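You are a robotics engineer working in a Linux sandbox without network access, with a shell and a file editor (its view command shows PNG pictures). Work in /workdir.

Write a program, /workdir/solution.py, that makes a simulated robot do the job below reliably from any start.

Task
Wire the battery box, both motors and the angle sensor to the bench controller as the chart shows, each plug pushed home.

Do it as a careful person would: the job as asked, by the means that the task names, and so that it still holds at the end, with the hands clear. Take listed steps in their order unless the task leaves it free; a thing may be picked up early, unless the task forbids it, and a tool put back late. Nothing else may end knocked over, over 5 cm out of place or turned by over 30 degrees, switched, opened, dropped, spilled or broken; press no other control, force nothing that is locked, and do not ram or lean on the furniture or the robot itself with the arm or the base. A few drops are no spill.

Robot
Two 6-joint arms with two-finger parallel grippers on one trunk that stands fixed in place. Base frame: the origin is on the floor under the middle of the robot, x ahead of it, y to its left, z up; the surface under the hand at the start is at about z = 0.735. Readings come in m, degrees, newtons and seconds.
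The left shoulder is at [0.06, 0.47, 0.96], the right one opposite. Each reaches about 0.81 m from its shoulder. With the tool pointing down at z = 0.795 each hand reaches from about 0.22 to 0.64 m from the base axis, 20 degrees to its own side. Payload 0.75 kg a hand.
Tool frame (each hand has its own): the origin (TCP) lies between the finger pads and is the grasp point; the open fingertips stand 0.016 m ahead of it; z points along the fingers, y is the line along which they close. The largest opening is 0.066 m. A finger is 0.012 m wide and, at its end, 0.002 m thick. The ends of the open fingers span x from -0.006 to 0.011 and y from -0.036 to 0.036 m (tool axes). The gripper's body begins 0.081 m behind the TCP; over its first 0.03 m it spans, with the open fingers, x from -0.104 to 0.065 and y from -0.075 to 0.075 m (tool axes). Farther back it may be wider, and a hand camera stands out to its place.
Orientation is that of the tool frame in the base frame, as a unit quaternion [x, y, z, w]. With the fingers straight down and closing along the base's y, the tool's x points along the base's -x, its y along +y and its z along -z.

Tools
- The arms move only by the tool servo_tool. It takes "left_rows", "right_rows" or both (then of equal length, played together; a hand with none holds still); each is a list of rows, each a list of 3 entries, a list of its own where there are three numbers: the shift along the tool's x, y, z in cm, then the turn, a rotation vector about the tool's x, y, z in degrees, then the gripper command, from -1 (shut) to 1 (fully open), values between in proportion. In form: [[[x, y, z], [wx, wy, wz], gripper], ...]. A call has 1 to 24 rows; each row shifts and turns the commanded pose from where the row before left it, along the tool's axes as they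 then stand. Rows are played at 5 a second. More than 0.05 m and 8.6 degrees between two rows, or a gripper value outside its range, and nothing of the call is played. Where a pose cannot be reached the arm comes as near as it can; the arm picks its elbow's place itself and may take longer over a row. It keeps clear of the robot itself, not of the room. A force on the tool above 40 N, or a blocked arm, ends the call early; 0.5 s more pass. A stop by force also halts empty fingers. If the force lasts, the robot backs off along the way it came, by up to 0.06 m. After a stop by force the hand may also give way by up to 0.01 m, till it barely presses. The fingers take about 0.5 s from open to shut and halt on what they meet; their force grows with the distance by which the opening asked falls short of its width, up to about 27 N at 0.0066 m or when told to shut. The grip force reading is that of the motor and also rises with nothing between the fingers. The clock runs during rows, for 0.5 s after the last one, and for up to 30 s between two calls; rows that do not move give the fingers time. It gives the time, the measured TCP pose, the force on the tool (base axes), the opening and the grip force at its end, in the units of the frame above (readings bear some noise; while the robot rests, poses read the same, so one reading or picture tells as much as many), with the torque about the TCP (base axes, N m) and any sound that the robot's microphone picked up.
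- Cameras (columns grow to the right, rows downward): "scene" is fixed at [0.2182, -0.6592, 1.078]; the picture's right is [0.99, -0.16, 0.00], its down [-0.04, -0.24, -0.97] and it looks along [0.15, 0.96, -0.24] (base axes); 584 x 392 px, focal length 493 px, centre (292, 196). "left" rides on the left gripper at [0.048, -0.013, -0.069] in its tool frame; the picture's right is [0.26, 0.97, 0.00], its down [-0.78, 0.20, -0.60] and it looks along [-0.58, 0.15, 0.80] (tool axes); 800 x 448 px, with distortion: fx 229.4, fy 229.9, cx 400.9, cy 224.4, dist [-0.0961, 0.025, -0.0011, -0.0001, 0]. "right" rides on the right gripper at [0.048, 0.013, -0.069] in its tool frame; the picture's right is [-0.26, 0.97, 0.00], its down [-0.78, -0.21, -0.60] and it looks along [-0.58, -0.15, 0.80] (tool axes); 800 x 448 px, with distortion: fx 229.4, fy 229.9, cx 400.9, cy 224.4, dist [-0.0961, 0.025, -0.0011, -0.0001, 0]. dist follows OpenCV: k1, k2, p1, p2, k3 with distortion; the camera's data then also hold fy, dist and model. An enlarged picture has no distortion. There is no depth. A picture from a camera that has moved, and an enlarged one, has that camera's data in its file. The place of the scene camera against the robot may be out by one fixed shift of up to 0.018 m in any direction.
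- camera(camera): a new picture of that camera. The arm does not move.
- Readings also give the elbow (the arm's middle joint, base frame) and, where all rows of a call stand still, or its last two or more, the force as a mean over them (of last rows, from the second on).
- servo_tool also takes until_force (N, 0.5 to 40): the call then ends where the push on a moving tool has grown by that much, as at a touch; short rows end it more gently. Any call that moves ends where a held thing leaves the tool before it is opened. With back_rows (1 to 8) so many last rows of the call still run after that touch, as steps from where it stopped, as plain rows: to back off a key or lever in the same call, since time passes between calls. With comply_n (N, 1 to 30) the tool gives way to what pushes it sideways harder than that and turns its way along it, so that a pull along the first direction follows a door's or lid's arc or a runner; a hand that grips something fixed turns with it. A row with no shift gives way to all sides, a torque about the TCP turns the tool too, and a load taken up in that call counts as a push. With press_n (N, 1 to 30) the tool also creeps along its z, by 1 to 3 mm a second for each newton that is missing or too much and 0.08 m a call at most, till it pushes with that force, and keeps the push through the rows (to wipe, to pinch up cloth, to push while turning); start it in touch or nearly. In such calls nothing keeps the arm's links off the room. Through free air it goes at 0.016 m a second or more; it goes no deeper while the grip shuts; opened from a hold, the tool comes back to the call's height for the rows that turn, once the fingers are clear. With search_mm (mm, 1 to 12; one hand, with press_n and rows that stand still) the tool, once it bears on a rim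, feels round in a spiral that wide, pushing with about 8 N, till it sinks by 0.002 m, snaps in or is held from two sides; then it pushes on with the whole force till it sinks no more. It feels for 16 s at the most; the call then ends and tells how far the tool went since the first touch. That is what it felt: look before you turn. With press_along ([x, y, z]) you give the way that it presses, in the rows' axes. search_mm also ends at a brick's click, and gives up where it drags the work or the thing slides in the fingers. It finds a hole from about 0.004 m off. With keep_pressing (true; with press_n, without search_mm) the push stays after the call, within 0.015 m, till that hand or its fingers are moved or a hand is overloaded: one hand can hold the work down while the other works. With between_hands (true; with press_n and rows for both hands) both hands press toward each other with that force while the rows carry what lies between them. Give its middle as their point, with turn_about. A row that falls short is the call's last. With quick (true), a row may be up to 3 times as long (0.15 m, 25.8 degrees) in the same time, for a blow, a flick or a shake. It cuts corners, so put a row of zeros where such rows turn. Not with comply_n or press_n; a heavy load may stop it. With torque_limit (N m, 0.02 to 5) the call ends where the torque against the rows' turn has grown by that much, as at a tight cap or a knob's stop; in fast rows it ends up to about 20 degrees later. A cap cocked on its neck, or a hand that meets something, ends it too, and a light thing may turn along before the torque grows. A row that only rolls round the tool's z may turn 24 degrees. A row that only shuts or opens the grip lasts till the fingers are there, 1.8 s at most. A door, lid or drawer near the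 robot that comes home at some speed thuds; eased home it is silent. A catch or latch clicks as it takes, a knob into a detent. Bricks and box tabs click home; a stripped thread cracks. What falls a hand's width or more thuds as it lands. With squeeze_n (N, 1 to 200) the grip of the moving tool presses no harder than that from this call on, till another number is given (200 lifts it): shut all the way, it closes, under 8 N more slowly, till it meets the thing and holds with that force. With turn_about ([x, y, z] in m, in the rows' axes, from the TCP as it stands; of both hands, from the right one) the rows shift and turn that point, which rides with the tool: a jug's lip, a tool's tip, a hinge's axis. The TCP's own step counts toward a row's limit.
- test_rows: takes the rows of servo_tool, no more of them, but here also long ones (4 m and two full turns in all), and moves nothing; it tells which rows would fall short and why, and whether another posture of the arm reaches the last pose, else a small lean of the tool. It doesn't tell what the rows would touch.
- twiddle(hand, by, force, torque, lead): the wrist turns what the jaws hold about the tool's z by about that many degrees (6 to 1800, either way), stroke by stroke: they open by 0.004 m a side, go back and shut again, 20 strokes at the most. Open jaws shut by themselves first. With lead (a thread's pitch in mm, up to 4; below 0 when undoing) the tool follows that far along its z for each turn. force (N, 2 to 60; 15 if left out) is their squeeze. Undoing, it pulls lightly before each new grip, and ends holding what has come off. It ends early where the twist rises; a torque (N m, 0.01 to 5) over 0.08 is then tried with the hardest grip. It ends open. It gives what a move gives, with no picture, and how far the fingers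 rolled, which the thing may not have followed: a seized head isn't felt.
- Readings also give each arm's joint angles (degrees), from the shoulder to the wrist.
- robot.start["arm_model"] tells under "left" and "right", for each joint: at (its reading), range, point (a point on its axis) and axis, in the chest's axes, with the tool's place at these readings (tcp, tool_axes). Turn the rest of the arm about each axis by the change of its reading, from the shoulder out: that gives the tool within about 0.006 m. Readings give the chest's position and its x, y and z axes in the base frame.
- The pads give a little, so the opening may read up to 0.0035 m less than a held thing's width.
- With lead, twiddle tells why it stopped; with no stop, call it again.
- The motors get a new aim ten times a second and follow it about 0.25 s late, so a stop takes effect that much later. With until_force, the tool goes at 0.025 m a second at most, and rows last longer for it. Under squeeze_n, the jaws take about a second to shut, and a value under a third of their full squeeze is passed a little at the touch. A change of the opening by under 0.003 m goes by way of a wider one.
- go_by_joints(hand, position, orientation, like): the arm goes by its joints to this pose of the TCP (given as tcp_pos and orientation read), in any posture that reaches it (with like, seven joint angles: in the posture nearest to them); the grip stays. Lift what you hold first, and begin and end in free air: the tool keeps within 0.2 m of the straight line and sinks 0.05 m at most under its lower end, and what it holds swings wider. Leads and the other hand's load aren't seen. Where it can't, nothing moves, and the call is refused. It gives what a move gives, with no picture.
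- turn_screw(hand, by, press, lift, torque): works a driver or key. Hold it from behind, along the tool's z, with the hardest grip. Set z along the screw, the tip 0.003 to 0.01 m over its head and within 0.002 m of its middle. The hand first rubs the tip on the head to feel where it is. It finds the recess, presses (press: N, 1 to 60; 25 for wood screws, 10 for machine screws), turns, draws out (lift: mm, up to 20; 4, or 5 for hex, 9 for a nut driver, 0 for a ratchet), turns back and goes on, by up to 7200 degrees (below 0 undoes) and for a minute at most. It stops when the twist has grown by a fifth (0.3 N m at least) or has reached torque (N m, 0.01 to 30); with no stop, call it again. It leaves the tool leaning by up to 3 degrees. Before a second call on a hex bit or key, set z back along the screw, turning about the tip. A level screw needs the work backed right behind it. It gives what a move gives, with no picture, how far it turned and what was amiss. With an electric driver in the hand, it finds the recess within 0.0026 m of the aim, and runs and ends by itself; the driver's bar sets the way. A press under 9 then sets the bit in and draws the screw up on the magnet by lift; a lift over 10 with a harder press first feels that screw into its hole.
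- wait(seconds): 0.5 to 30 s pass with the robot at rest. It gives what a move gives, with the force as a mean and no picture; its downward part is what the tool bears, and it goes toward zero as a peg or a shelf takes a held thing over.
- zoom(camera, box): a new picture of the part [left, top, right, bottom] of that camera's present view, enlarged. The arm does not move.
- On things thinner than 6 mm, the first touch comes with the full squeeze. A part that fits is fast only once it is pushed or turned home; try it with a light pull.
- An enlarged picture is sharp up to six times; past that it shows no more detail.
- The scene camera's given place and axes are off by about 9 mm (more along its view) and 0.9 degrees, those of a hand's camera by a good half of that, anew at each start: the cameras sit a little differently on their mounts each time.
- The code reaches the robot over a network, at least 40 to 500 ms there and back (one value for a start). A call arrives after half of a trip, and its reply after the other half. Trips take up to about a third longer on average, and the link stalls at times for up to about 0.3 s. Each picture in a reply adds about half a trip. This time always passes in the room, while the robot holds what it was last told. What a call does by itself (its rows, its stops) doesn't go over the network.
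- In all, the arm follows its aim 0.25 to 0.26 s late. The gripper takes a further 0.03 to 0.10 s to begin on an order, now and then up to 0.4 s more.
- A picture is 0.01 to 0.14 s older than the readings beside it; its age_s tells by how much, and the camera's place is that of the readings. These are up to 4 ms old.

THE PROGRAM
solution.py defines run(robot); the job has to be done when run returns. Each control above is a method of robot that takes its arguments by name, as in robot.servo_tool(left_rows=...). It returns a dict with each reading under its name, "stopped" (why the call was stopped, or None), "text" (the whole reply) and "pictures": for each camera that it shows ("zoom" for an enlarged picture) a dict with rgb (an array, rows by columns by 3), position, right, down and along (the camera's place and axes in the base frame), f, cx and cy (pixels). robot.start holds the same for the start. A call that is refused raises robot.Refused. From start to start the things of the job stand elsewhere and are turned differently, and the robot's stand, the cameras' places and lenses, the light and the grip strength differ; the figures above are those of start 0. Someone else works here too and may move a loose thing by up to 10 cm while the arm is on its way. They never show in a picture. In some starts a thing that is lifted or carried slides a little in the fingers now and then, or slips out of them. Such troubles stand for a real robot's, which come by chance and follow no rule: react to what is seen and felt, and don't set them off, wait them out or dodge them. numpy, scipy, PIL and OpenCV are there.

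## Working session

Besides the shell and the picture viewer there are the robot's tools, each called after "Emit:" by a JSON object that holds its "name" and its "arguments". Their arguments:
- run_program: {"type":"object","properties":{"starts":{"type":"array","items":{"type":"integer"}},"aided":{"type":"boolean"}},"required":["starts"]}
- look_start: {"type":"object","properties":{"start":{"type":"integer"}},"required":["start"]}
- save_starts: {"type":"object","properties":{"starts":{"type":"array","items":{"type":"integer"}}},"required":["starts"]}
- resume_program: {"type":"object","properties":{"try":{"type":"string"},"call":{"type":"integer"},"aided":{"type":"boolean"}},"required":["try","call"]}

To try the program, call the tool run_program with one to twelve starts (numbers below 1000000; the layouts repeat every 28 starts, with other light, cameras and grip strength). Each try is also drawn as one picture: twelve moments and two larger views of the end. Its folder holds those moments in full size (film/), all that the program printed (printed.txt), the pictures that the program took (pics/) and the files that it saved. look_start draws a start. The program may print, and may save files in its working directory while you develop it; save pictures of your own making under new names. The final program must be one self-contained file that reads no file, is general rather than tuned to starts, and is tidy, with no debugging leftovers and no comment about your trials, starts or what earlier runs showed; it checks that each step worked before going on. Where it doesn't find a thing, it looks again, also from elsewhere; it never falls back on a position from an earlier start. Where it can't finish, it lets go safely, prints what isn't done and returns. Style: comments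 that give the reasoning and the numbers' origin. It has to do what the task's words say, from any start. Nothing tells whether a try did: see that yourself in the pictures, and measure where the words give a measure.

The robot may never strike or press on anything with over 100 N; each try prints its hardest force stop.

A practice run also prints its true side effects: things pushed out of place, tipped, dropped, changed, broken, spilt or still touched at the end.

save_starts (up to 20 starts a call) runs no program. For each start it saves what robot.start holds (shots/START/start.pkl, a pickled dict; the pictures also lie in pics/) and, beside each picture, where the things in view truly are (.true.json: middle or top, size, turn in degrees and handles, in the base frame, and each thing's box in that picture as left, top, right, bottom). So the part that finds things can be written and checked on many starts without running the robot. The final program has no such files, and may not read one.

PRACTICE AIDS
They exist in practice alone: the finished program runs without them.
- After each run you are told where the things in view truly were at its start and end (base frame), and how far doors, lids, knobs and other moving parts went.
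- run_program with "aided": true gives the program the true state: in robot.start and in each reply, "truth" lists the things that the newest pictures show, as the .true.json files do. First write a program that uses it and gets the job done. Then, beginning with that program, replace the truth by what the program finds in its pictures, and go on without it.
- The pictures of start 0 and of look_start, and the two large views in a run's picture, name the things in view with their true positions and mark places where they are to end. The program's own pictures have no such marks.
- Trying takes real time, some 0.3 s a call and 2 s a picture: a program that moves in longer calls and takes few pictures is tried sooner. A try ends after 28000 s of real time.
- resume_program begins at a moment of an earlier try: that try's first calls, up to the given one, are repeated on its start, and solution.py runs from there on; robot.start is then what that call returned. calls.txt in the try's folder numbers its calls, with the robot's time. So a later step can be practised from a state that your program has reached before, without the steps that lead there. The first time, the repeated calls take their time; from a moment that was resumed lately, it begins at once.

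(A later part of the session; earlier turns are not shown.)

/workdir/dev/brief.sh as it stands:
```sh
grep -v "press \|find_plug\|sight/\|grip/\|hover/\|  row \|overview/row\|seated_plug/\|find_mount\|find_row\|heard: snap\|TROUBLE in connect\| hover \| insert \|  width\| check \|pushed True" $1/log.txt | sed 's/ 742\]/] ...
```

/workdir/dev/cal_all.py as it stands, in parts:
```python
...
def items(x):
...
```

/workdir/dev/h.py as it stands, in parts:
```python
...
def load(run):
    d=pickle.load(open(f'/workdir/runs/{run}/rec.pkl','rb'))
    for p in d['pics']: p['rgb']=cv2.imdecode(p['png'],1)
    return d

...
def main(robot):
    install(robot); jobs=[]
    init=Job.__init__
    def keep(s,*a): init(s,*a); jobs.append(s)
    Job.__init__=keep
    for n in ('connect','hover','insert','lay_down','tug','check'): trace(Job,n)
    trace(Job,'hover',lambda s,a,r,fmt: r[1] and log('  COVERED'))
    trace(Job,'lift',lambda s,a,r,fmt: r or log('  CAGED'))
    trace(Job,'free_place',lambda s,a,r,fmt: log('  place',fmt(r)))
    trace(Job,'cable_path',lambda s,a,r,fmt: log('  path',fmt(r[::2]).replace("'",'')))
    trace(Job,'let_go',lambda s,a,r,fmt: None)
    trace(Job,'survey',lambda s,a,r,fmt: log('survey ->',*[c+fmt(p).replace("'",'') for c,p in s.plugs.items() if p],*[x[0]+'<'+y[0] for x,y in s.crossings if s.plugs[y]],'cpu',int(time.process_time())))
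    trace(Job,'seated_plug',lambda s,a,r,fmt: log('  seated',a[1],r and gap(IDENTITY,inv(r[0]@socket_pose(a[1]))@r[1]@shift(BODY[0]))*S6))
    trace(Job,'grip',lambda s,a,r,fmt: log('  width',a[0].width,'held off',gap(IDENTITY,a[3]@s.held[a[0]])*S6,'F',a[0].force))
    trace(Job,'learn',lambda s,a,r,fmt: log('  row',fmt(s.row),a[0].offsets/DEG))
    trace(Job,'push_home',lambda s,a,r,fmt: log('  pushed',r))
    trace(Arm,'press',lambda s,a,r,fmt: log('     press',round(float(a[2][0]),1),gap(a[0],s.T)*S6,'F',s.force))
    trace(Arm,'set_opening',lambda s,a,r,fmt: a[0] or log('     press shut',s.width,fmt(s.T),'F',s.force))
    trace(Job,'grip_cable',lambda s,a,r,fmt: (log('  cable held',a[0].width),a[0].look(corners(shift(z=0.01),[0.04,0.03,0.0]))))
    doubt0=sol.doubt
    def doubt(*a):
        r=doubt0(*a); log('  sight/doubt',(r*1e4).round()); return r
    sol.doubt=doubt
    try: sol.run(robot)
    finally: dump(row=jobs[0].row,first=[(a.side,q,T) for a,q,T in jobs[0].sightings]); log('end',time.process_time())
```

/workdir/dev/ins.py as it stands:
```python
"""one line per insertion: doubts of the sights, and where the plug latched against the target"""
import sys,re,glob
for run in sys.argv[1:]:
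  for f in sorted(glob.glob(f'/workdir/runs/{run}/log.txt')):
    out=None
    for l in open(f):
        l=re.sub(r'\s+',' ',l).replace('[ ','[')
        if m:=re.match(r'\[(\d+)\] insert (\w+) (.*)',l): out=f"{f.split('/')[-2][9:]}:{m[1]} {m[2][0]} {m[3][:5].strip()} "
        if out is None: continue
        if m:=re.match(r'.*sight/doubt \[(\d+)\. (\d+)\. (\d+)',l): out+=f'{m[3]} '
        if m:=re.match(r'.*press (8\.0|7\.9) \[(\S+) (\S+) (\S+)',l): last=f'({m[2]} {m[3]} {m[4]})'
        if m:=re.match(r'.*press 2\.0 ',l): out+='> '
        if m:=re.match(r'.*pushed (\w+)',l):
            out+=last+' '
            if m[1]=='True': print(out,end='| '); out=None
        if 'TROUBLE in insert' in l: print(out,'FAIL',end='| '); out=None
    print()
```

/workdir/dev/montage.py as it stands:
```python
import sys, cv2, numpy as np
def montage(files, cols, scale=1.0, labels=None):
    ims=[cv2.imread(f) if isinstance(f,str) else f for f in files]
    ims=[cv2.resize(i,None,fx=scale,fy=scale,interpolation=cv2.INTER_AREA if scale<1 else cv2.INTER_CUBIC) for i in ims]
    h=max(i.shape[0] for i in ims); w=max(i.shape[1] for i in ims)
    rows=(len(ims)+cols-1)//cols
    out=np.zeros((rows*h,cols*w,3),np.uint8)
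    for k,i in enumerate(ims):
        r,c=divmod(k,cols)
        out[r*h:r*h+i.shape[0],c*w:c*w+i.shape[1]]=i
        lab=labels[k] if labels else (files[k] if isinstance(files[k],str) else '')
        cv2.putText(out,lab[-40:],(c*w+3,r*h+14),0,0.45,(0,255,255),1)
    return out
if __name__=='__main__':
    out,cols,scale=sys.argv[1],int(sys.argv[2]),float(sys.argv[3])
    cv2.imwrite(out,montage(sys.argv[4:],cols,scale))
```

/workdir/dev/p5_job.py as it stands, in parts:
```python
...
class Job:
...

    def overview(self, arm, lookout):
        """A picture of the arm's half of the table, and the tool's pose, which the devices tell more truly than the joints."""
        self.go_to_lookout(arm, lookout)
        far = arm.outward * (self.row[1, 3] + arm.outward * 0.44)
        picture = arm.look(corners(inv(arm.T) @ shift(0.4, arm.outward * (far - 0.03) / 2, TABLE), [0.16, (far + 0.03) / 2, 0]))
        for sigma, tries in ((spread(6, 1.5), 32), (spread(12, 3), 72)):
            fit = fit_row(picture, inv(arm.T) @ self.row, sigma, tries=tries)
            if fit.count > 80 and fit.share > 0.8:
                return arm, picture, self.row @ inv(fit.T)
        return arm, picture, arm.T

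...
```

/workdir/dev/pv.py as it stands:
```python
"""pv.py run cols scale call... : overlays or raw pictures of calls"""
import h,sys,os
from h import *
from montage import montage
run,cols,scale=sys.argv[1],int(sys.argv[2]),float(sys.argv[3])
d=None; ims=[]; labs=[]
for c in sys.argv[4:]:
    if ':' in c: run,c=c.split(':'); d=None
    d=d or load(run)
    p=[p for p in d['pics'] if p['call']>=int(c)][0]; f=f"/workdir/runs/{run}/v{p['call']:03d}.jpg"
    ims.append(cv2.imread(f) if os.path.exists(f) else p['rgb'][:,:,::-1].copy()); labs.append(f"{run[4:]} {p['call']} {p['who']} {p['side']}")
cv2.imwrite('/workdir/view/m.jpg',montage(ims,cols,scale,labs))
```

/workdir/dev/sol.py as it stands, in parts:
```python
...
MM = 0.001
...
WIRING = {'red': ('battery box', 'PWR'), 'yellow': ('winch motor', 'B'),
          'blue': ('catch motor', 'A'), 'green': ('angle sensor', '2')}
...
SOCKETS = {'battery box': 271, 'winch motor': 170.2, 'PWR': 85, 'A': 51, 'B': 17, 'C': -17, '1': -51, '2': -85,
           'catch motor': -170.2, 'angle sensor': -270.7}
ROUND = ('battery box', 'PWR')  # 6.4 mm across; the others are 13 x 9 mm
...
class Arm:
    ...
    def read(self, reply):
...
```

Emit:
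{"name": "run_program", "arguments": {"starts": [13,14,15,16,17,18,19,20], "aided": true}}

```text
start 13: the program ran to its end; ended at 882 s after 629 calls; force stops 0; side effects: none; picture: runs/018_start13/film.png
truly, at the start (base frame, m): red lead middle [0.306, 0.373, 0.738]; red plug middle [0.409, 0.423, 0.742], turned -91.0 degrees; red plug middle [0.407, 0.319, 0.742], turned -91.0 degrees; yellow lead middle [0.295, -0.064, 0.739]; yellow plug middle [0.367, 0.028, 0.742], turned -65.0 degrees; yellow plug middle [0.41, -0.067, 0.742], turned -65.0 degrees; blue lead middle [0.315, 0.143, 0.738]; blue plug middle [0.426, 0.109, 0.742], turned -81.0 degrees; blue plug middle [0.409, 0.211, 0.742], turned -81.0 degrees; green lead middle [0.257, -0.122, 0.738]; green plug middle [0.322, -0.216, 0.742], turned -119.0 degrees; green plug middle [0.375, -0.127, 0.742], turned -116.0 degrees; wiring chart middle [0.732, 0.148, 0.868], turned -97.0 degrees; fork post middle [0.354, 0.555, 0.8], turned -90.0 degrees
truly, at the end (base frame, m): red lead middle [0.395, 0.206, 0.754]; red plug middle [0.469, 0.335, 0.765], turned -91.0 degrees; red plug middle [0.47, 0.15, 0.765], turned -91.0 degrees; yellow lead middle [0.374, 0.175, 0.752]; yellow plug middle [0.471, 0.235, 0.765], turned -90.0 degrees; yellow plug middle [0.471, 0.082, 0.765], turned -90.0 degrees; blue lead middle [0.389, 0.029, 0.753]; blue plug middle [0.471, -0.103, 0.765], turned -95.0 degrees; blue plug middle [0.471, 0.116, 0.766], turned -88.0 degrees; green lead middle [0.374, -0.105, 0.749]; green plug middle [0.472, -0.205, 0.765], turned -90.0 degrees; green plug middle [0.471, -0.02, 0.765], turned -91.0 degrees
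Trying again: the left arm was stopped: stopped in row 21 (left hand): the arm was blocked; the commanded pose is now the measured one.
All eight plugs are home.

start 14: the program ran to its end; ended at 684 s after 487 calls; force stops 0; side effects: none; picture: runs/018_start14/film.png
truly, at the start (base frame, m): red lead middle [0.246, 0.19, 0.738]; red plug middle [0.336, 0.261, 0.742], turned -79.0 degrees; red plug middle [0.356, 0.159, 0.742], turned -79.0 degrees; yellow lead middle [0.304, 0.005, 0.738]; yellow plug middle [0.42, 0.015, 0.742], turned -111.0 degrees; yellow plug middle [0.382, -0.082, 0.742], turned -111.0 degrees; blue lead middle [0.319, 0.151, 0.739]; blue plug middle [0.428, 0.112, 0.742], turned -83.0 degrees; blue plug middle [0.415, 0.215, 0.742], turned -83.0 degrees; green lead middle [0.27, -0.173, 0.738]; green plug middle [0.362, -0.244, 0.742], turned -101.0 degrees; green plug middle [0.382, -0.142, 0.742], turned -101.0 degrees; fork post middle [0.354, 0.555, 0.8], turned -90.0 degrees; throwing ball middle [0.354, 0.627, 0.769], turned 90.0 degrees; wiring chart middle [0.71, 0.124, 0.868], turned -88.0 degrees
truly, at the end (base frame, m): red lead middle [0.374, 0.243, 0.747]; red plug middle [0.47, 0.335, 0.765], turned -91.0 degrees; red plug middle [0.469, 0.15, 0.765], turned -91.0 degrees; yellow lead middle [0.388, 0.118, 0.752]; yellow plug middle [0.471, 0.235, 0.765], turned -89.0 degrees; yellow plug middle [0.471, 0.082, 0.765], turned -89.0 degrees; blue lead middle [0.389, 0.031, 0.753]; blue plug middle [0.471, -0.105, 0.765], turned -91.0 degrees; blue plug middle [0.471, 0.116, 0.765], turned -90.0 degrees; green lead middle [0.38, -0.091, 0.749]; green plug middle [0.471, -0.205, 0.764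], turned -90.0 degrees; green plug middle [0.47, -0.019, 0.765], turned -94.0 degrees
All eight plugs are home.

start 15: the program ran to its end; ended at 666 s after 434 calls; force stops 0; side effects: none; picture: runs/018_start15/film.png
truly, at the start (base frame, m): red lead middle [0.244, 0.322, 0.738]; red plug middle [0.349, 0.367, 0.742], turned -94.0 degrees; red plug middle [0.342, 0.263, 0.742], turned -94.0 degrees; yellow lead middle [0.32, 0.006, 0.738]; yellow plug middle [0.434, 0.027, 0.742], turned -106.0 degrees; yellow plug middle [0.405, -0.073, 0.742], turned -106.0 degrees; blue lead middle [0.269, 0.132, 0.738]; blue plug middle [0.385, 0.125, 0.742], turned -67.0 degrees; blue plug middle [0.344, 0.22, 0.742], turned -67.0 degrees; green lead middle [0.323, -0.281, 0.738]; green plug middle [0.44, -0.282, 0.742], turned -64.0 degrees; green plug middle [0.394, -0.189, 0.742], turned -64.0 degrees; fork post middle [0.354, 0.555, 0.8], turned -90.0 degrees; throwing ball middle [0.354, 0.627, 0.769], turned 90.0 degrees; boom extension middle [0.267, 0.637, 0.744], turned -92.0 degrees
truly, at the end (base frame, m): red lead middle [0.374, 0.245, 0.75]; red plug middle [0.469, 0.336, 0.765], turned -92.0 degrees; red plug middle [0.47, 0.15, 0.765], turned -90.0 degrees; yellow lead middle [0.386, 0.121, 0.75]; yellow plug middle [0.472, 0.235, 0.765], turned -90.0 degrees; yellow plug middle [0.471, 0.081, 0.765], turned -87.0 degrees; blue lead middle [0.385, 0.027, 0.752]; blue plug middle [0.471, -0.105, 0.765], turned -91.0 degrees; blue plug middle [0.471, 0.116, 0.765], turned -90.0 degrees; green lead middle [0.374, -0.112, 0.748]; green plug middle [0.471, -0.205, 0.765], turned -91.0 degrees; green plug middle [0.471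, -0.02, 0.765], turned -89.0 degrees
Trying again: the left arm was stopped: stopped in row 6 (left hand): the held thing left the tool; the commanded pose is now the measured one.
All eight plugs are home.

start 16: the program ran to its end; ended at 689 s after 393 calls; force stops 0; side effects: none; picture: runs/018_start16/film.png
truly, at the start (base frame, m): red lead middle [0.305, 0.287, 0.738]; red plug middle [0.41, 0.333, 0.742], turned -94.0 degrees; red plug middle [0.403, 0.229, 0.742], turned -94.0 degrees; yellow lead middle [0.306, -0.108, 0.739]; yellow plug middle [0.395, -0.034, 0.742], turned -77.0 degrees; yellow plug middle [0.419, -0.134, 0.742], turned -77.0 degrees; blue lead middle [0.257, 0.104, 0.738]; blue plug middle [0.364, 0.058, 0.742], turned -87.0 degrees; blue plug middle [0.358, 0.162, 0.742], turned -87.0 degrees; green lead middle [0.323, -0.114, 0.738]; green plug middle [0.405, -0.193, 0.742], turned -104.0 degrees; green plug middle [0.443, -0.083, 0.742], turned -100.0 degrees
truly, at the end (base frame, m): red lead middle [0.387, 0.162, 0.754]; red plug middle [0.47, 0.284, 0.765], turned -88.0 degrees; red plug middle [0.469, 0.1, 0.765], turned -90.0 degrees; yellow lead middle [0.371, 0.106, 0.75]; yellow plug middle [0.471, 0.184, 0.765], turned -88.0 degrees; yellow plug middle [0.471, 0.032, 0.765], turned -90.0 degrees; blue lead middle [0.387, -0.026, 0.751]; blue plug middle [0.471, -0.155, 0.765], turned -90.0 degrees; blue plug middle [0.471, 0.066, 0.766], turned -90.0 degrees; green lead middle [0.374, -0.163, 0.748]; green plug middle [0.471, -0.255, 0.765], turned -90.0 degrees; green plug middle [0.471, -0.07, 0.765], turned -90.0 degrees; fork post middle [0.354, 0.505, 0.8], turned -90.0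 degrees
All eight plugs are home.

start 17: the program ran to its end; ended at 676 s after 439 calls; force stops 0; side effects: none; picture: runs/018_start17/film.png
truly, at the start (base frame, m): red lead middle [0.295, 0.23, 0.738]; red plug middle [0.379, 0.308, 0.742], turned -74.0 degrees; red plug middle [0.408, 0.208, 0.742], turned -74.0 degrees; yellow lead middle [0.306, -0.144, 0.738]; yellow plug middle [0.376, -0.052, 0.742], turned -64.0 degrees; yellow plug middle [0.422, -0.145, 0.742], turned -64.0 degrees; blue lead middle [0.258, 0.034, 0.738]; blue plug middle [0.373, 0.023, 0.742], turned -69.0 degrees; blue plug middle [0.336, 0.12, 0.742], turned -69.0 degrees; green lead middle [0.296, -0.271, 0.738]; green plug middle [0.407, -0.306, 0.742], turned -81.0 degrees; green plug middle [0.39, -0.203, 0.742], turned -81.0 degrees
truly, at the end (base frame, m): red lead middle [0.374, 0.192, 0.748]; red plug middle [0.469, 0.285, 0.765], turned -90.0 degrees; red plug middle [0.469, 0.1, 0.766], turned -90.0 degrees; yellow lead middle [0.4, 0.057, 0.756]; yellow plug middle [0.471, 0.185, 0.764], turned -89.0 degrees; yellow plug middle [0.471, 0.031, 0.765], turned -85.0 degrees; blue lead middle [0.379, -0.045, 0.75]; blue plug middle [0.471, -0.155, 0.766], turned -91.0 degrees; blue plug middle [0.471, 0.066, 0.765], turned -89.0 degrees; green lead middle [0.392, -0.127, 0.755]; green plug middle [0.471, -0.255, 0.765], turned -91.0 degrees; green plug middle [0.471, -0.069, 0.765], turned -92.0 degrees; fork post middle [0.354, 0.505, 0.8], turned -90.0 degrees
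All eight plugs are home.

start 18: the program ran to its end; ended at 551 s after 350 calls; force stops 0; side effects: none; picture: runs/018_start18/film.png
truly, at the start (base frame, m): red lead middle [0.292, 0.243, 0.738]; red plug middle [0.349, 0.342, 0.742], turned -57.0 degrees; red plug middle [0.406, 0.255, 0.742], turned -57.0 degrees; yellow lead middle [0.265, 0.083, 0.738]; yellow plug middle [0.386, 0.085, 0.742], turned -110.0 degrees; yellow plug middle [0.337, 0.001, 0.742], turned -112.0 degrees; blue lead middle [0.268, 0.085, 0.739]; blue plug middle [0.386, 0.039, 0.742], turned -89.0 degrees; blue plug middle [0.356, 0.15, 0.742], turned -86.0 degrees; green lead middle [0.258, -0.241, 0.738]; green plug middle [0.353, -0.309, 0.742], turned -99.0 degrees; green plug middle [0.369, -0.206, 0.742], turned -99.0 degrees
truly, at the end (base frame, m): red lead middle [0.374, 0.193, 0.751]; red plug middle [0.469, 0.285, 0.765], turned -90.0 degrees; red plug middle [0.469, 0.101, 0.765], turned -91.0 degrees; yellow lead middle [0.371, 0.107, 0.749]; yellow plug middle [0.471, 0.185, 0.766], turned -89.0 degrees; yellow plug middle [0.471, 0.032, 0.765], turned -90.0 degrees; blue lead middle [0.378, -0.043, 0.752]; blue plug middle [0.471, -0.154, 0.765], turned -92.0 degrees; blue plug middle [0.471, 0.066, 0.765], turned -88.0 degrees; green lead middle [0.374, -0.164, 0.748]; green plug middle [0.471, -0.255, 0.765], turned -89.0 degrees; green plug middle [0.471, -0.07, 0.765], turned -90.0 degrees; fork post middle [0.354, 0.505, 0.8], turned -90.0 degrees
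All eight plugs are home.

start 19: the program ran to its end; ended at 661 s after 387 calls; force stops 0; side effects: none; picture: runs/018_start19/film.png
truly, at the start (base frame, m): red lead middle [0.383, 0.353, 0.738]; red plug middle [0.497, 0.362, 0.742], turned -112.0 degrees; red plug middle [0.458, 0.266, 0.742], turned -112.0 degrees; yellow lead middle [0.354, -0.047, 0.738]; yellow plug middle [0.458, 0.005, 0.742], turned -90.0 degrees; yellow plug middle [0.458, -0.099, 0.742], turned -90.0 degrees; blue lead middle [0.311, 0.109, 0.738]; blue plug middle [0.415, 0.059, 0.742], turned -89.0 degrees; blue plug middle [0.414, 0.163, 0.742], turned -89.0 degrees; green lead middle [0.286, -0.278, 0.738]; green plug middle [0.4, -0.302, 0.742], turned -75.0 degrees; green plug middle [0.373, -0.201, 0.742], turned -75.0 degrees; fork post middle [0.404, 0.505, 0.8], turned -90.0 degrees
truly, at the end (base frame, m): red lead middle [0.434, 0.167, 0.749]; red plug middle [0.52, 0.285, 0.765], turned -89.0 degrees; red plug middle [0.52, 0.1, 0.765], turned -89.0 degrees; yellow lead middle [0.421, 0.098, 0.747]; yellow plug middle [0.521, 0.185, 0.765], turned -90.0 degrees; yellow plug middle [0.521, 0.032, 0.764], turned -90.0 degrees; blue lead middle [0.439, -0.017, 0.749]; blue plug middle [0.52, -0.153, 0.765], turned -96.0 degrees; blue plug middle [0.521, 0.067, 0.765], turned -91.0 degrees; green lead middle [0.424, -0.163, 0.748]; green plug middle [0.521, -0.255, 0.765], turned -89.0 degrees; green plug middle [0.521, -0.07, 0.764], turned -90.0 degrees
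All eight plugs are home.

start 20: the program ran to its end; ended at 560 s after 392 calls; force stops 0; side effects: none; picture: runs/018_start20/film.png
truly, at the start (base frame, m): red lead middle [0.342, 0.21, 0.738]; red plug middle [0.406, 0.305, 0.742], turned -61.0 degrees; red plug middle [0.457, 0.215, 0.742], turned -61.0 degrees; yellow lead middle [0.347, 0.043, 0.738]; yellow plug middle [0.456, 0.085, 0.742], turned -95.0 degrees; yellow plug middle [0.445, -0.018, 0.742], turned -96.0 degrees; blue lead middle [0.328, 0.079, 0.739]; blue plug middle [0.432, 0.038, 0.742], turned -85.0 degrees; blue plug middle [0.431, 0.141, 0.742], turned -82.0 degrees; green lead middle [0.268, -0.191, 0.737]; green plug middle [0.339, -0.283, 0.742], turned -116.0 degrees; green plug middle [0.385, -0.189, 0.742], turned -116.0 degrees
truly, at the end (base frame, m): red lead middle [0.424, 0.194, 0.748]; red plug middle [0.519, 0.285, 0.764], turned -90.0 degrees; red plug middle [0.519, 0.101, 0.765], turned -92.0 degrees; yellow lead middle [0.421, 0.108, 0.749]; yellow plug middle [0.521, 0.185, 0.765], turned -90.0 degrees; yellow plug middle [0.522, 0.032, 0.765], turned -90.0 degrees; blue lead middle [0.429, -0.043, 0.752]; blue plug middle [0.521, -0.155, 0.765], turned -92.0 degrees; blue plug middle [0.521, 0.066, 0.765], turned -90.0 degrees; green lead middle [0.424, -0.163, 0.748]; green plug middle [0.521, -0.255, 0.765], turned -90.0 degrees; green plug middle [0.521, -0.07, 0.764], turned -89.0 degrees; fork post middle [0.404, 0.505, 0.8], turned -90.0 degrees
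All eight plugs are home.
```

```bash
cd /workdir; for s in 13 14 15 16 17 18 19 20; do echo == $s $(grep -c "\] connect" runs/018_start$s/log.txt); sh dev/brief.sh runs/018_start$s 150 | grep -v "seated\|path\|TROUBLE in [a-z_]* the .* arm was stopped" | grep -B1 "TROUBLE\|pop\|CAGED\|COVERED\| tug\|cable held\|!\|False" | grep -v "^--"; done; python dev/ins.py '018_*' | tr '|' '\n' | grep ">.*>\|FAIL"; grep -h "  seated " runs/018_*/log.txt | sed 's/  */ /g; s/\[ /[/g' | awk -F'[' '{split($3,a," "); if (a[1]<-0.95 || $3=="") print}'
```

```text
== 13 11
[293]   place [296  29]@-30
[302]    ! None ['heard: pop']
[463] connect [485  25 738]@-68 A
[463] tug [485  25 738]@-68 A
[463]   place [372  25]@30
[474]   cable held 0.0013
[476]    ! stopped in row 21 (left hand): the arm was blocked 
== 14 10
[285] connect [416  18 740]@-21 winch motor
[300]    ! None ['heard: pop']
== 15 10
[224] lay_down left [331  25]@-30
[229]    ! stopped in row 6 (left hand): the held thing left the tool 
== 16 9
== 17 9
== 18 8
== 19 10
[315] connect [ 517 -108  739]@-58 B
[315] tug [ 517 -108  739]@-58 B
[315]   place [442 -28]@-30
[322]   cable held 0.0022
== 20 8
 13:69 l batte 5 23 2 > 32 > 36 > (-0.8 -0.5 1.4) 
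 17:247 r B 1 1 1 > 1 > (0.1 0.1 0.2) 
[398] seated angle sensor [-2.6 0.6 -0.3 -1.1 -1.1 -5.3]
[429] seated A None
[433] seated winch motor [-3.4 -0.8 -0.2 0.9 0.3 9. ]
[502] seated A None
[504] seated PWR [-2.2 -0.6 -0.4 -1.7 -1.1 7.5]
[530] seated battery box [-1.3 -0.6 -0.2 1. -2.4 7.8]
[600] seated B [-1.3 0.3 -0. -0.9 1.4 0.4]
[355] seated angle sensor [-1.3 0.6 0. -0.2 2.7 -5.4]
[379] seated catch motor None
[388] seated A [-2.2 0.6 -0.2 0.3 1.4 -7.2]
[468] seated angle sensor [-1.1 0.2 -0.1 1.1 1.6 -0.3]
[411] seated winch motor [-3. -1.1 -0.2 1.6 -0.4 9.3]
[361] seated angle sensor [-1.8 0.4 -0.4 0.2 -2.4 -3.9]
[381] seated angle sensor [-1.3 -0.2 -0.3 0.2 1. -0.9]
[415] seated winch motor [-3.8 -1.2 -0.1 1. 3.4 11.2]
[435] seated winch motor [-1. -0.3 -0.3 1.1 0.2 2.2]
[370] seated catch motor [-1. 0.9 -0.2 2.5 0.3 -6.3]
[361] seated B [-1.8 0.9 0.6 -1.7 -1.4 0.4]
```

```bash
cd /workdir; python - <<'EOF'
import glob,re
for f in sorted(glob.glob('runs/01[68]_*/log.txt')):
    last=None; out=''
    for l in open(f):
        l=re.sub(r'\s+',' ',l).replace('[ ','[')
        if ' connect ' in l or ' check ' in l:
            if 'press' in out: print(f[5:-8],out.replace('press','').replace(' .0',''))
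            out=''; last=None
        if m:=re.match(r'\[(\d+)\] seated (.*?) \[(\S+) \S+ \S+ \S+ \S+ (\S+)\]',l): out+=f' {m[2]} {m[3]}/{m[4]}'; last=1
        if last and (m:=re.match(r'.*press (-?[\d.]+) \[(\S+)',l)): out+=f' press{float(m[1]):.0f}:{m[2]}'
        if last and 'heard' in l: out+=' '+l.split('heard: ')[1][:4].upper()
    if 'press' in out: print(f[5:-8],out.replace('press',''))
EOF
sh dev/brief.sh runs/018_start13 150 | grep -v "path\|TROUBLE in [a-z_]* the .* arm was stopped" | sed -n '/^\[28/,/^\[50/p' | sed 's/  */ /g' | grep -v "seated.* \[-0\.\|seated.* \[ 0\."
```

```text
016_start1  angle sensor -1.6/-2.1 5:0.1 8:0.4 11:0.5 14:0.6 8:0.6 -4:0.4 0:0.3 angle sensor -1.3/-0.4 5:0.1 8:0.1 11:0.2 14:0.3 8:0.3 -4:-0.1 0:-0.3 angle sensor -0.4/-0.4
018_start13  angle sensor -2.6/-5.3 5:-0.6 8:-0.6 11:-0.6 14:-0.6 8:-0.5 -4:-0.3 0:-0.3 angle sensor -0.3/-0.7
018_start13  PWR -2.2/7.5 5:-1.2 8:-0.7 11:0.5 14:1. 8:0.9 -4:-0. 0:-0. PWR 0.3/-0.3
018_start13  battery box -1.3/7.8 5:-1. 8:-0.8 11:-0.3 14:-0.1 8:-0.1 -4:-0.4 0:-0.4
018_start13  B -1.3/0.4 5:-0.8 8:-0.6 11:-0.6 14:-0.5 8:-0.6 -4:-0.6 0:-0.6 B -0./-0.5
018_start14  angle sensor -1.3/-5.4 5:-0.4 8:-0.4 11:-0.1 14:0.1 8:0.3 -4:-0.2 0:-0.2 angle sensor -0.9/-0.1
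018_start14  A -2.2/-7.2 5:-1.2 8:0.5 11:1.3 14:1.4 8:1.3 -4:-0.1 0:-0.1
018_start15  winch motor -3./9.3 5:-1.3 8:-1. 11:1.1 14:1.3 8:1.1 -4:-0.2 0:-0.2 winch motor -0.1/0.5
018_start17  angle sensor -1.8/-3.9 5:-0.9 8:-0.8 11:0. 14:0.2 8:0.2 -4:-0.6 0:-0.5 angle sensor -1.3/-0.9 5:-0.2 8:-0.4 11:-0.3 14:-0. 8:-0.1 -4:-0.4 0:-0.4 angle sensor -0.2/-0.7
018_start17  winch motor -3.8/11.2 5:-3.6 8:-1.8 11:-0.9 14:-0.7 8:-0.6 -4:-0. 0:-0.1 winch motor -1./2.2
018_start20  B -1.8/0.4 5:-1.6 8:-1.4 11:-1.3 14:-0.4 8:-0.4 -4:-0.4 0:-0.3 B -0.1/0.3
```

```bash
cd /workdir; sh dev/brief.sh runs/018_start13 170 | grep -v "path\|TROUBLE in [a-z_]* the .* arm was stopped\|seated" | sed 's/  */ /g; s/ 7[34][0-9]\]/]/g' | head -32;  sh dev/brief.sh runs/018_start14 170 | grep -v "path\|seated" | sed 's/  */ /g; s/ 7[34][0-9]\]/]/g' | head -26; sed -n '/^\[285\] connect/,/^\[305/p' runs/018_start14/log.txt | cut -c1-100 | sed 's/  */ /g' | head -14
```

```text
[18] survey -> red[[402 330]@1, [403 436]@1] yellow[[412 -58]@26, [368 33]@27] blue[[424 118]@11, [405 221]@11] green[[ 326 -210]@-27, [ 378
[18] connect [402 330]@1 PWR
[58] survey -> red[[409 397]@54] yellow[[415 -64]@25, [372 28]@26] blue[[431 111]@10, [413 214]@10] green[[ 327 -213 ]@-28, [ 381 -123]@-26] b<r
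[58] connect [409 397]@54 battery box
[119] survey -> yellow[[417 -63]@25, [375 29]@25] blue[[433 112]@9, [416 215]@9] green[[ 327 -211]@-29, [ 382 -122]@-26] g<y y<g cpu 32
[119] connect [ 382 -122]@-26 2
[182] survey -> yellow[[418 -61]@25, [376 30]@25] blue[[435 113]@9, [418 217]@9] green[[ 335 -207]@-54] g<y cpu 44
[182] connect [ 335 -207]@-54 angle sensor
[221] survey -> yellow[[420 -63]@30, [377 30]@26] blue[[435 113]@9, [419 216]@9] g<y cpu 54
[221] connect [419 216]@9 A
[258] survey -> yellow[[421 -65]@30, [378 28]@25] blue[[438 109]@15] g<y r<b cpu 63
[258] connect [378 28]@25 winch motor
[293] survey -> yellow[[405 -44]@-67] blue[[438 109]@15] r<y g<y cpu 72
[293] connect [438 109]@15 catch motor
[293] place [296 29]@-30
[302] ! None ['heard: pop']
[304] lay_down left [296 29]@-30
[315] survey -> yellow[[390 -28]@-57] blue[[302 26]@-64] b<y r<y r<b cpu 79
[315] connect [390 -28]@-57 B
[359] survey -> blue[[303 25]@-64] r<b cpu 89
[359] connect [303 25]@-64 catch motor
[463] survey -> blue[[485 25]@-68] g<b r<b cpu 105
[463] connect [485 25]@-68 A
[463] tug [485 25]@-68 A
[463] place [372 25]@30
[474] cable held 0.0013
[476] ! stopped in row 21 (left hand): the arm was blocked 
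[486] survey -> cpu 109
[558] survey -> blue[[467 29]@-50] g<b r<b cpu 124
[558] connect [467 29]@-50 A
[629] end 134.874284523
[18] survey -> red[[349 165]@11, [325 268]@12] yellow[[375 -74]@-21, [411 23]@-21] blue[[419 119]@7, [405 223]@7] green[[ 356 -240]@-10, [ 3
[18] connect [ 356 -240]@-10 angle sensor
[59] survey -> red[[349 164]@11, [326 267]@12] yellow[[375 -75]@-21, [412 22]@-21] blue[[420 117]@7, [406 221]@7] green[[ 387 -127]@6] r<b cpu 2
[59] connect [ 387 -127]@6 2
[99] survey -> red[[349 164]@11, [326 268]@12] yellow[[376 -72]@-21, [412 22]@-21] blue[[420 118]@7, [405 222]@7] r<b g<b cpu 28
[99] connect [349 164]@11 PWR
[139] survey -> red[[340 278]@37] yellow[[378 -76]@-21, [414 20]@-21] blue[[420 116]@5, [408 220]@7] r<b cpu 36
[139] connect [340 278]@37 battery box
[184] survey -> yellow[[378 -75]@-21, [414 21]@-21] blue[[420 117]@5, [410 223]@-1] r<b g<b cpu 46
[184] connect [420 117]@5 catch motor
[184] place [329 17]@-30
[195] lay_down left [329 17]@-30
[208] survey -> yellow[[378 -75]@-21, [414 21]@-21] blue[[327 19]@-38, [410 221]@5] r<b y<b cpu 54
[208] connect [410 221]@5 A
[251] survey -> yellow[[379 -76]@-21, [416 19]@-21] blue[[330 11]@-39] y<b cpu 64
[251] connect [330 11]@-39 catch motor
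[285] survey -> yellow[[378 -77]@-21, [416 18]@-21] cpu 72
[285] connect [416 18]@-21 winch motor
[300] ! None ['heard: pop']
[323] survey -> yellow[[383 -63]@-71] cpu 82
[323] connect [383 -63]@-71 B
[424] survey -> blue[[408 -35]@-36] r<b g<b cpu 99
[424] connect [408 -35]@-36 catch motor
[487] end 111.626995723
[285] connect [416 18 740]@-21 winch motor
[285] hover left yellow [416 18 740]@-21 0.209
[287] hover/plug: 131/132 change [-1.2 0.4 1.2 0.8 0.7 -0. ]
[292] grip/plug: 129/129 change [-0.2 -0. 0.5 0.3 -0.8 0.2]
[296] press shut 0.0149 [412 21 757]@159 F [ 1.6 -1.1 -0.1]
[296] width 0.0149 held off [-0. 0. 0.3 0. 0.2 0. ] F [ 1.6 -1.1 -0.1]
[299] insert left winch motor
[300] ! None ['heard: pop']
[302] sight/plug: 90/93 change [ 0.7 -0. -0.4 -0.6 0.2 0.8]
[302] sight/row: 93/93 change [-0.1 -0.2 0.5 -0. -0.3 -0.3]
[302] sight/doubt [7. 1. 4.]
[302] row [479 69 735]@0 [ 0.7 0.3 -0.3 -2.6 2.7 -2.1]
[305] sight/plug: 95/97 change [-0.1 0.1 0.2 0.1 -1.1 0.2]
```

```bash
cd /workdir/dev; python pv.py 018_start13 3 0.72 289 290 309 310 018_start14:281 282
```

```text
(no output)
```

View /workdir/view/m.jpg

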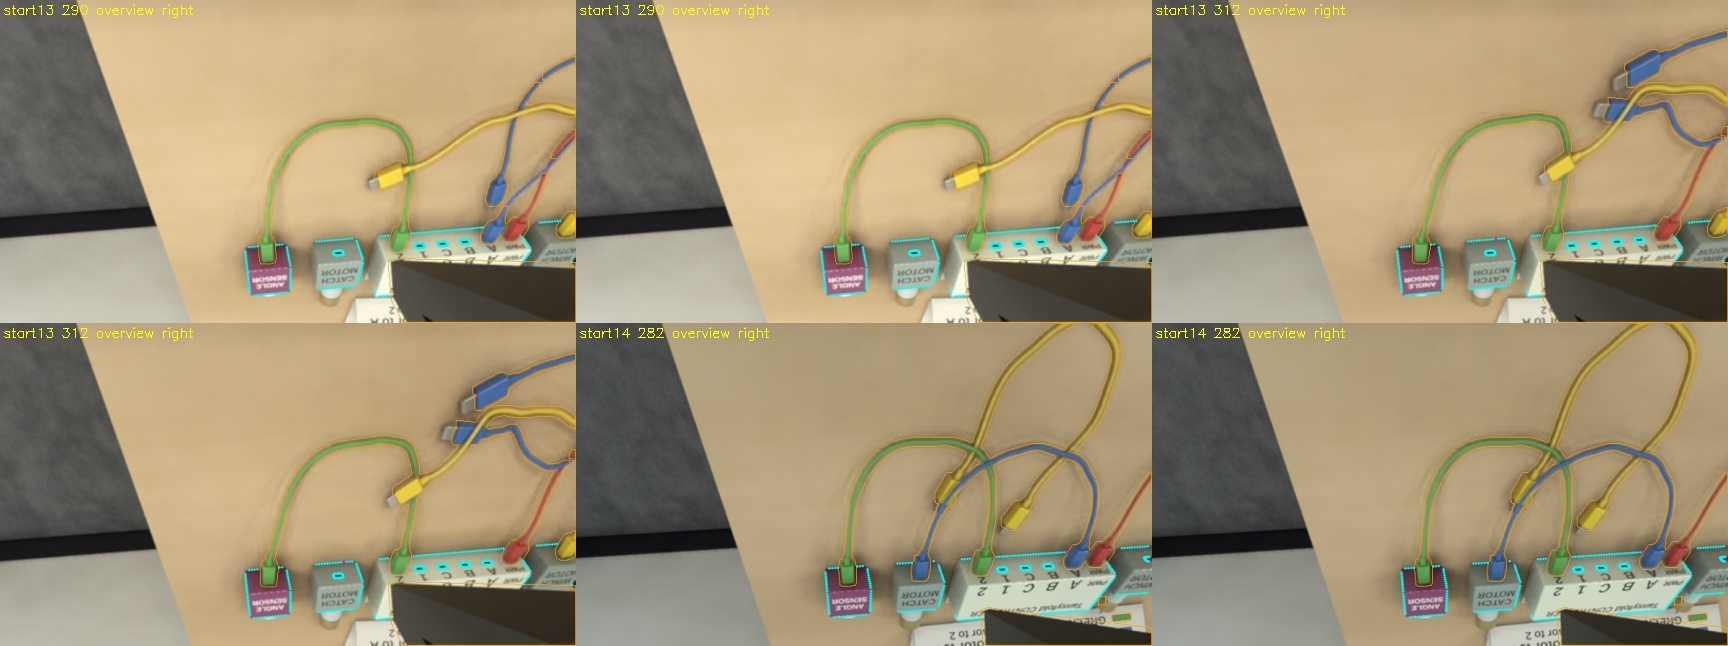

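```bash
cd /workdir/dev; cat > dist.py <<'EOF'
"""which rounds disturb seated plugs (aided runs)"""
import h,sys,re,glob,pickle
from h import *
tot=bad=0
for pat in sys.argv[1:]:
  for f in sorted(glob.glob(f'/workdir/runs/{pat}/rec.pkl')):
    d=pickle.load(open(f,'rb')); L=open(f.replace('rec.pkl','log.txt')).read()
    rounds=[(int(m[1]),re.sub(r' +',' ',m[2])) for m in re.finditer(r'\[(\d+)\] connect (.*)',L)]+[(10**6,'')]
    rx=0.483 if d['row'][0,3]<0.508 else 0.533; ry=min((0.015,0.065,0.115,-0.035),key=lambda y:abs(y-d['row'][1,3]))
    def state(a,b):
        S={}
        for p in d['pics']:
            if a<p['call']<=b and p['who'] in('overview','seated_plug') and p['truth']:
                T=p['truth']; T=T['things'] if isinstance(T,dict) else T
                for t in T:
                    if t['name'].endswith('plug') and 0.76<t['centre'][2]<0.77:
                        for s in WIRING[t['name'].split()[0]]:
                            if abs(t['centre'][1]-ry-SOCKETS[s]*MM)<0.006 and t['centre'][0]>rx-0.03: S.setdefault(s,((t['centre'][0]-rx+0.0122+0.0015*(s in ROUND))*1000,t['yaw']+90))
        return S
    prev={}; out=[]
    for (a,txt),(b,_) in zip(rounds,rounds[1:]):
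        S=state(a,b); seg=L[L.index(f'[{a}] connect'):L.index(f'[{b}] connect') if b<10**6 else None]; tot+=1
        ch=[f'{s[:5]}:{v[0]:.0f}/{v[1]:.0f}' for s,v in S.items() if abs(v[1])>4.5 and abs(v[1])>abs(prev.get(s,(0,0))[1])+2.5 or v[0]<min(-1.5,prev.get(s,(0,0))[0]-0.9)]
        if 'pop' in seg: ch.append('POP')
        if ch: bad+=1; out.append(f"{a} {txt[:-1] if 0 else re.sub(r' 7.. ?]',']',txt)[:30]}{' relay' if 'lay_down' in seg else ''}{' tug' if ' tug' in seg else ''} -> {' '.join(ch)}")
        prev=S
    print(f.split('/')[-2][4:],len(rounds)-1,' | '.join(out))
print(bad,'of',tot)
EOF
python dist.py '016_*' '018_*'
```

```text
start1 20 450 [470 48]@86 2 tug -> A:-1/5 POP
start10 10 
start2 14 374 [325 -94]@-65 B relay -> POP
start3 11 
start4 11 193 [436 -94]@-78 B relay -> 2:-2/-7
start13 11 293 [438 109]@15 catch motor relay -> winch:-3/10 angle:0/-5 POP | 463 [485 25]@-68 A tug -> batte:-1/10 PWR:-2/7 B:-1/5 catch:0/-7
start14 10 285 [416 18]@-21 winch motor -> A:-2/-7 POP | 323 [383 -63]@-71 B -> angle:0/-5
start15 10 212 [382 125]@23 catch motor relay -> winch:-2/9
start16 9 
start17 9 323 [416 -5]@5 catch motor -> winch:-3/11 B:0/5
start18 8 
start19 10 247 [468 3]@-0 winch motor -> catch:-1/-7
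start20 8 
10 of 141
```

```bash
cd /workdir && ls && ls dev && cat solution.py && cat dev/build.sh && wc -l dev/p*.py && ls runs | tail -30
```

```text
dev
pics
runs
shots
solution.py
start0
view
__pycache__
ba0.py
brief.sh
build.sh
cal.py
cal_all.py
cal_fing.py
cal_plug.py
cal_row.py
cal_row2.py
dist.py
exp1.py
exp2.py
exp3.py
exp4.py
exp5.py
h.py
ins.py
joint_err.pkl
kin.py
montage.py
old
old15
p1_geometry.py
p2_models.py
p3_vision.py
p4_arm.py
p5_job.py
plot.py
pv.py
sol.py
sol15.py
t1.py
t10.py
t11.py
t12.py
t13.py
t14.py
t15.py
t16.py
t17.py
t18.py
t2.py
t3.py
t4.py
t5.py
t6.py
t7.py
t8.py
t9.py
top.py
vis.py
import sys; sys.path.insert(0,'/workdir/dev')
from h import main as run
cd /workdir/dev; cat p1_geometry.py p2_models.py p3_vision.py p4_arm.py p5_job.py > sol.py
  100 dev/p1_geometry.py
  126 dev/p2_models.py
  293 dev/p3_vision.py
  186 dev/p4_arm.py
  620 dev/p5_job.py
   14 dev/plot.py
   12 dev/pv.py
 1351 total
011_start0
012_start0
013_start0
014_start0
015_start1
015_start10
015_start11
015_start12
015_start2
015_start3
015_start4
015_start5
015_start6
015_start7
015_start8
015_start9
016_start1
016_start10
016_start2
016_start3
016_start4
017_start3
018_start13
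018_start14
018_start15
018_start16
018_start17
018_start18
018_start19
018_start20
```

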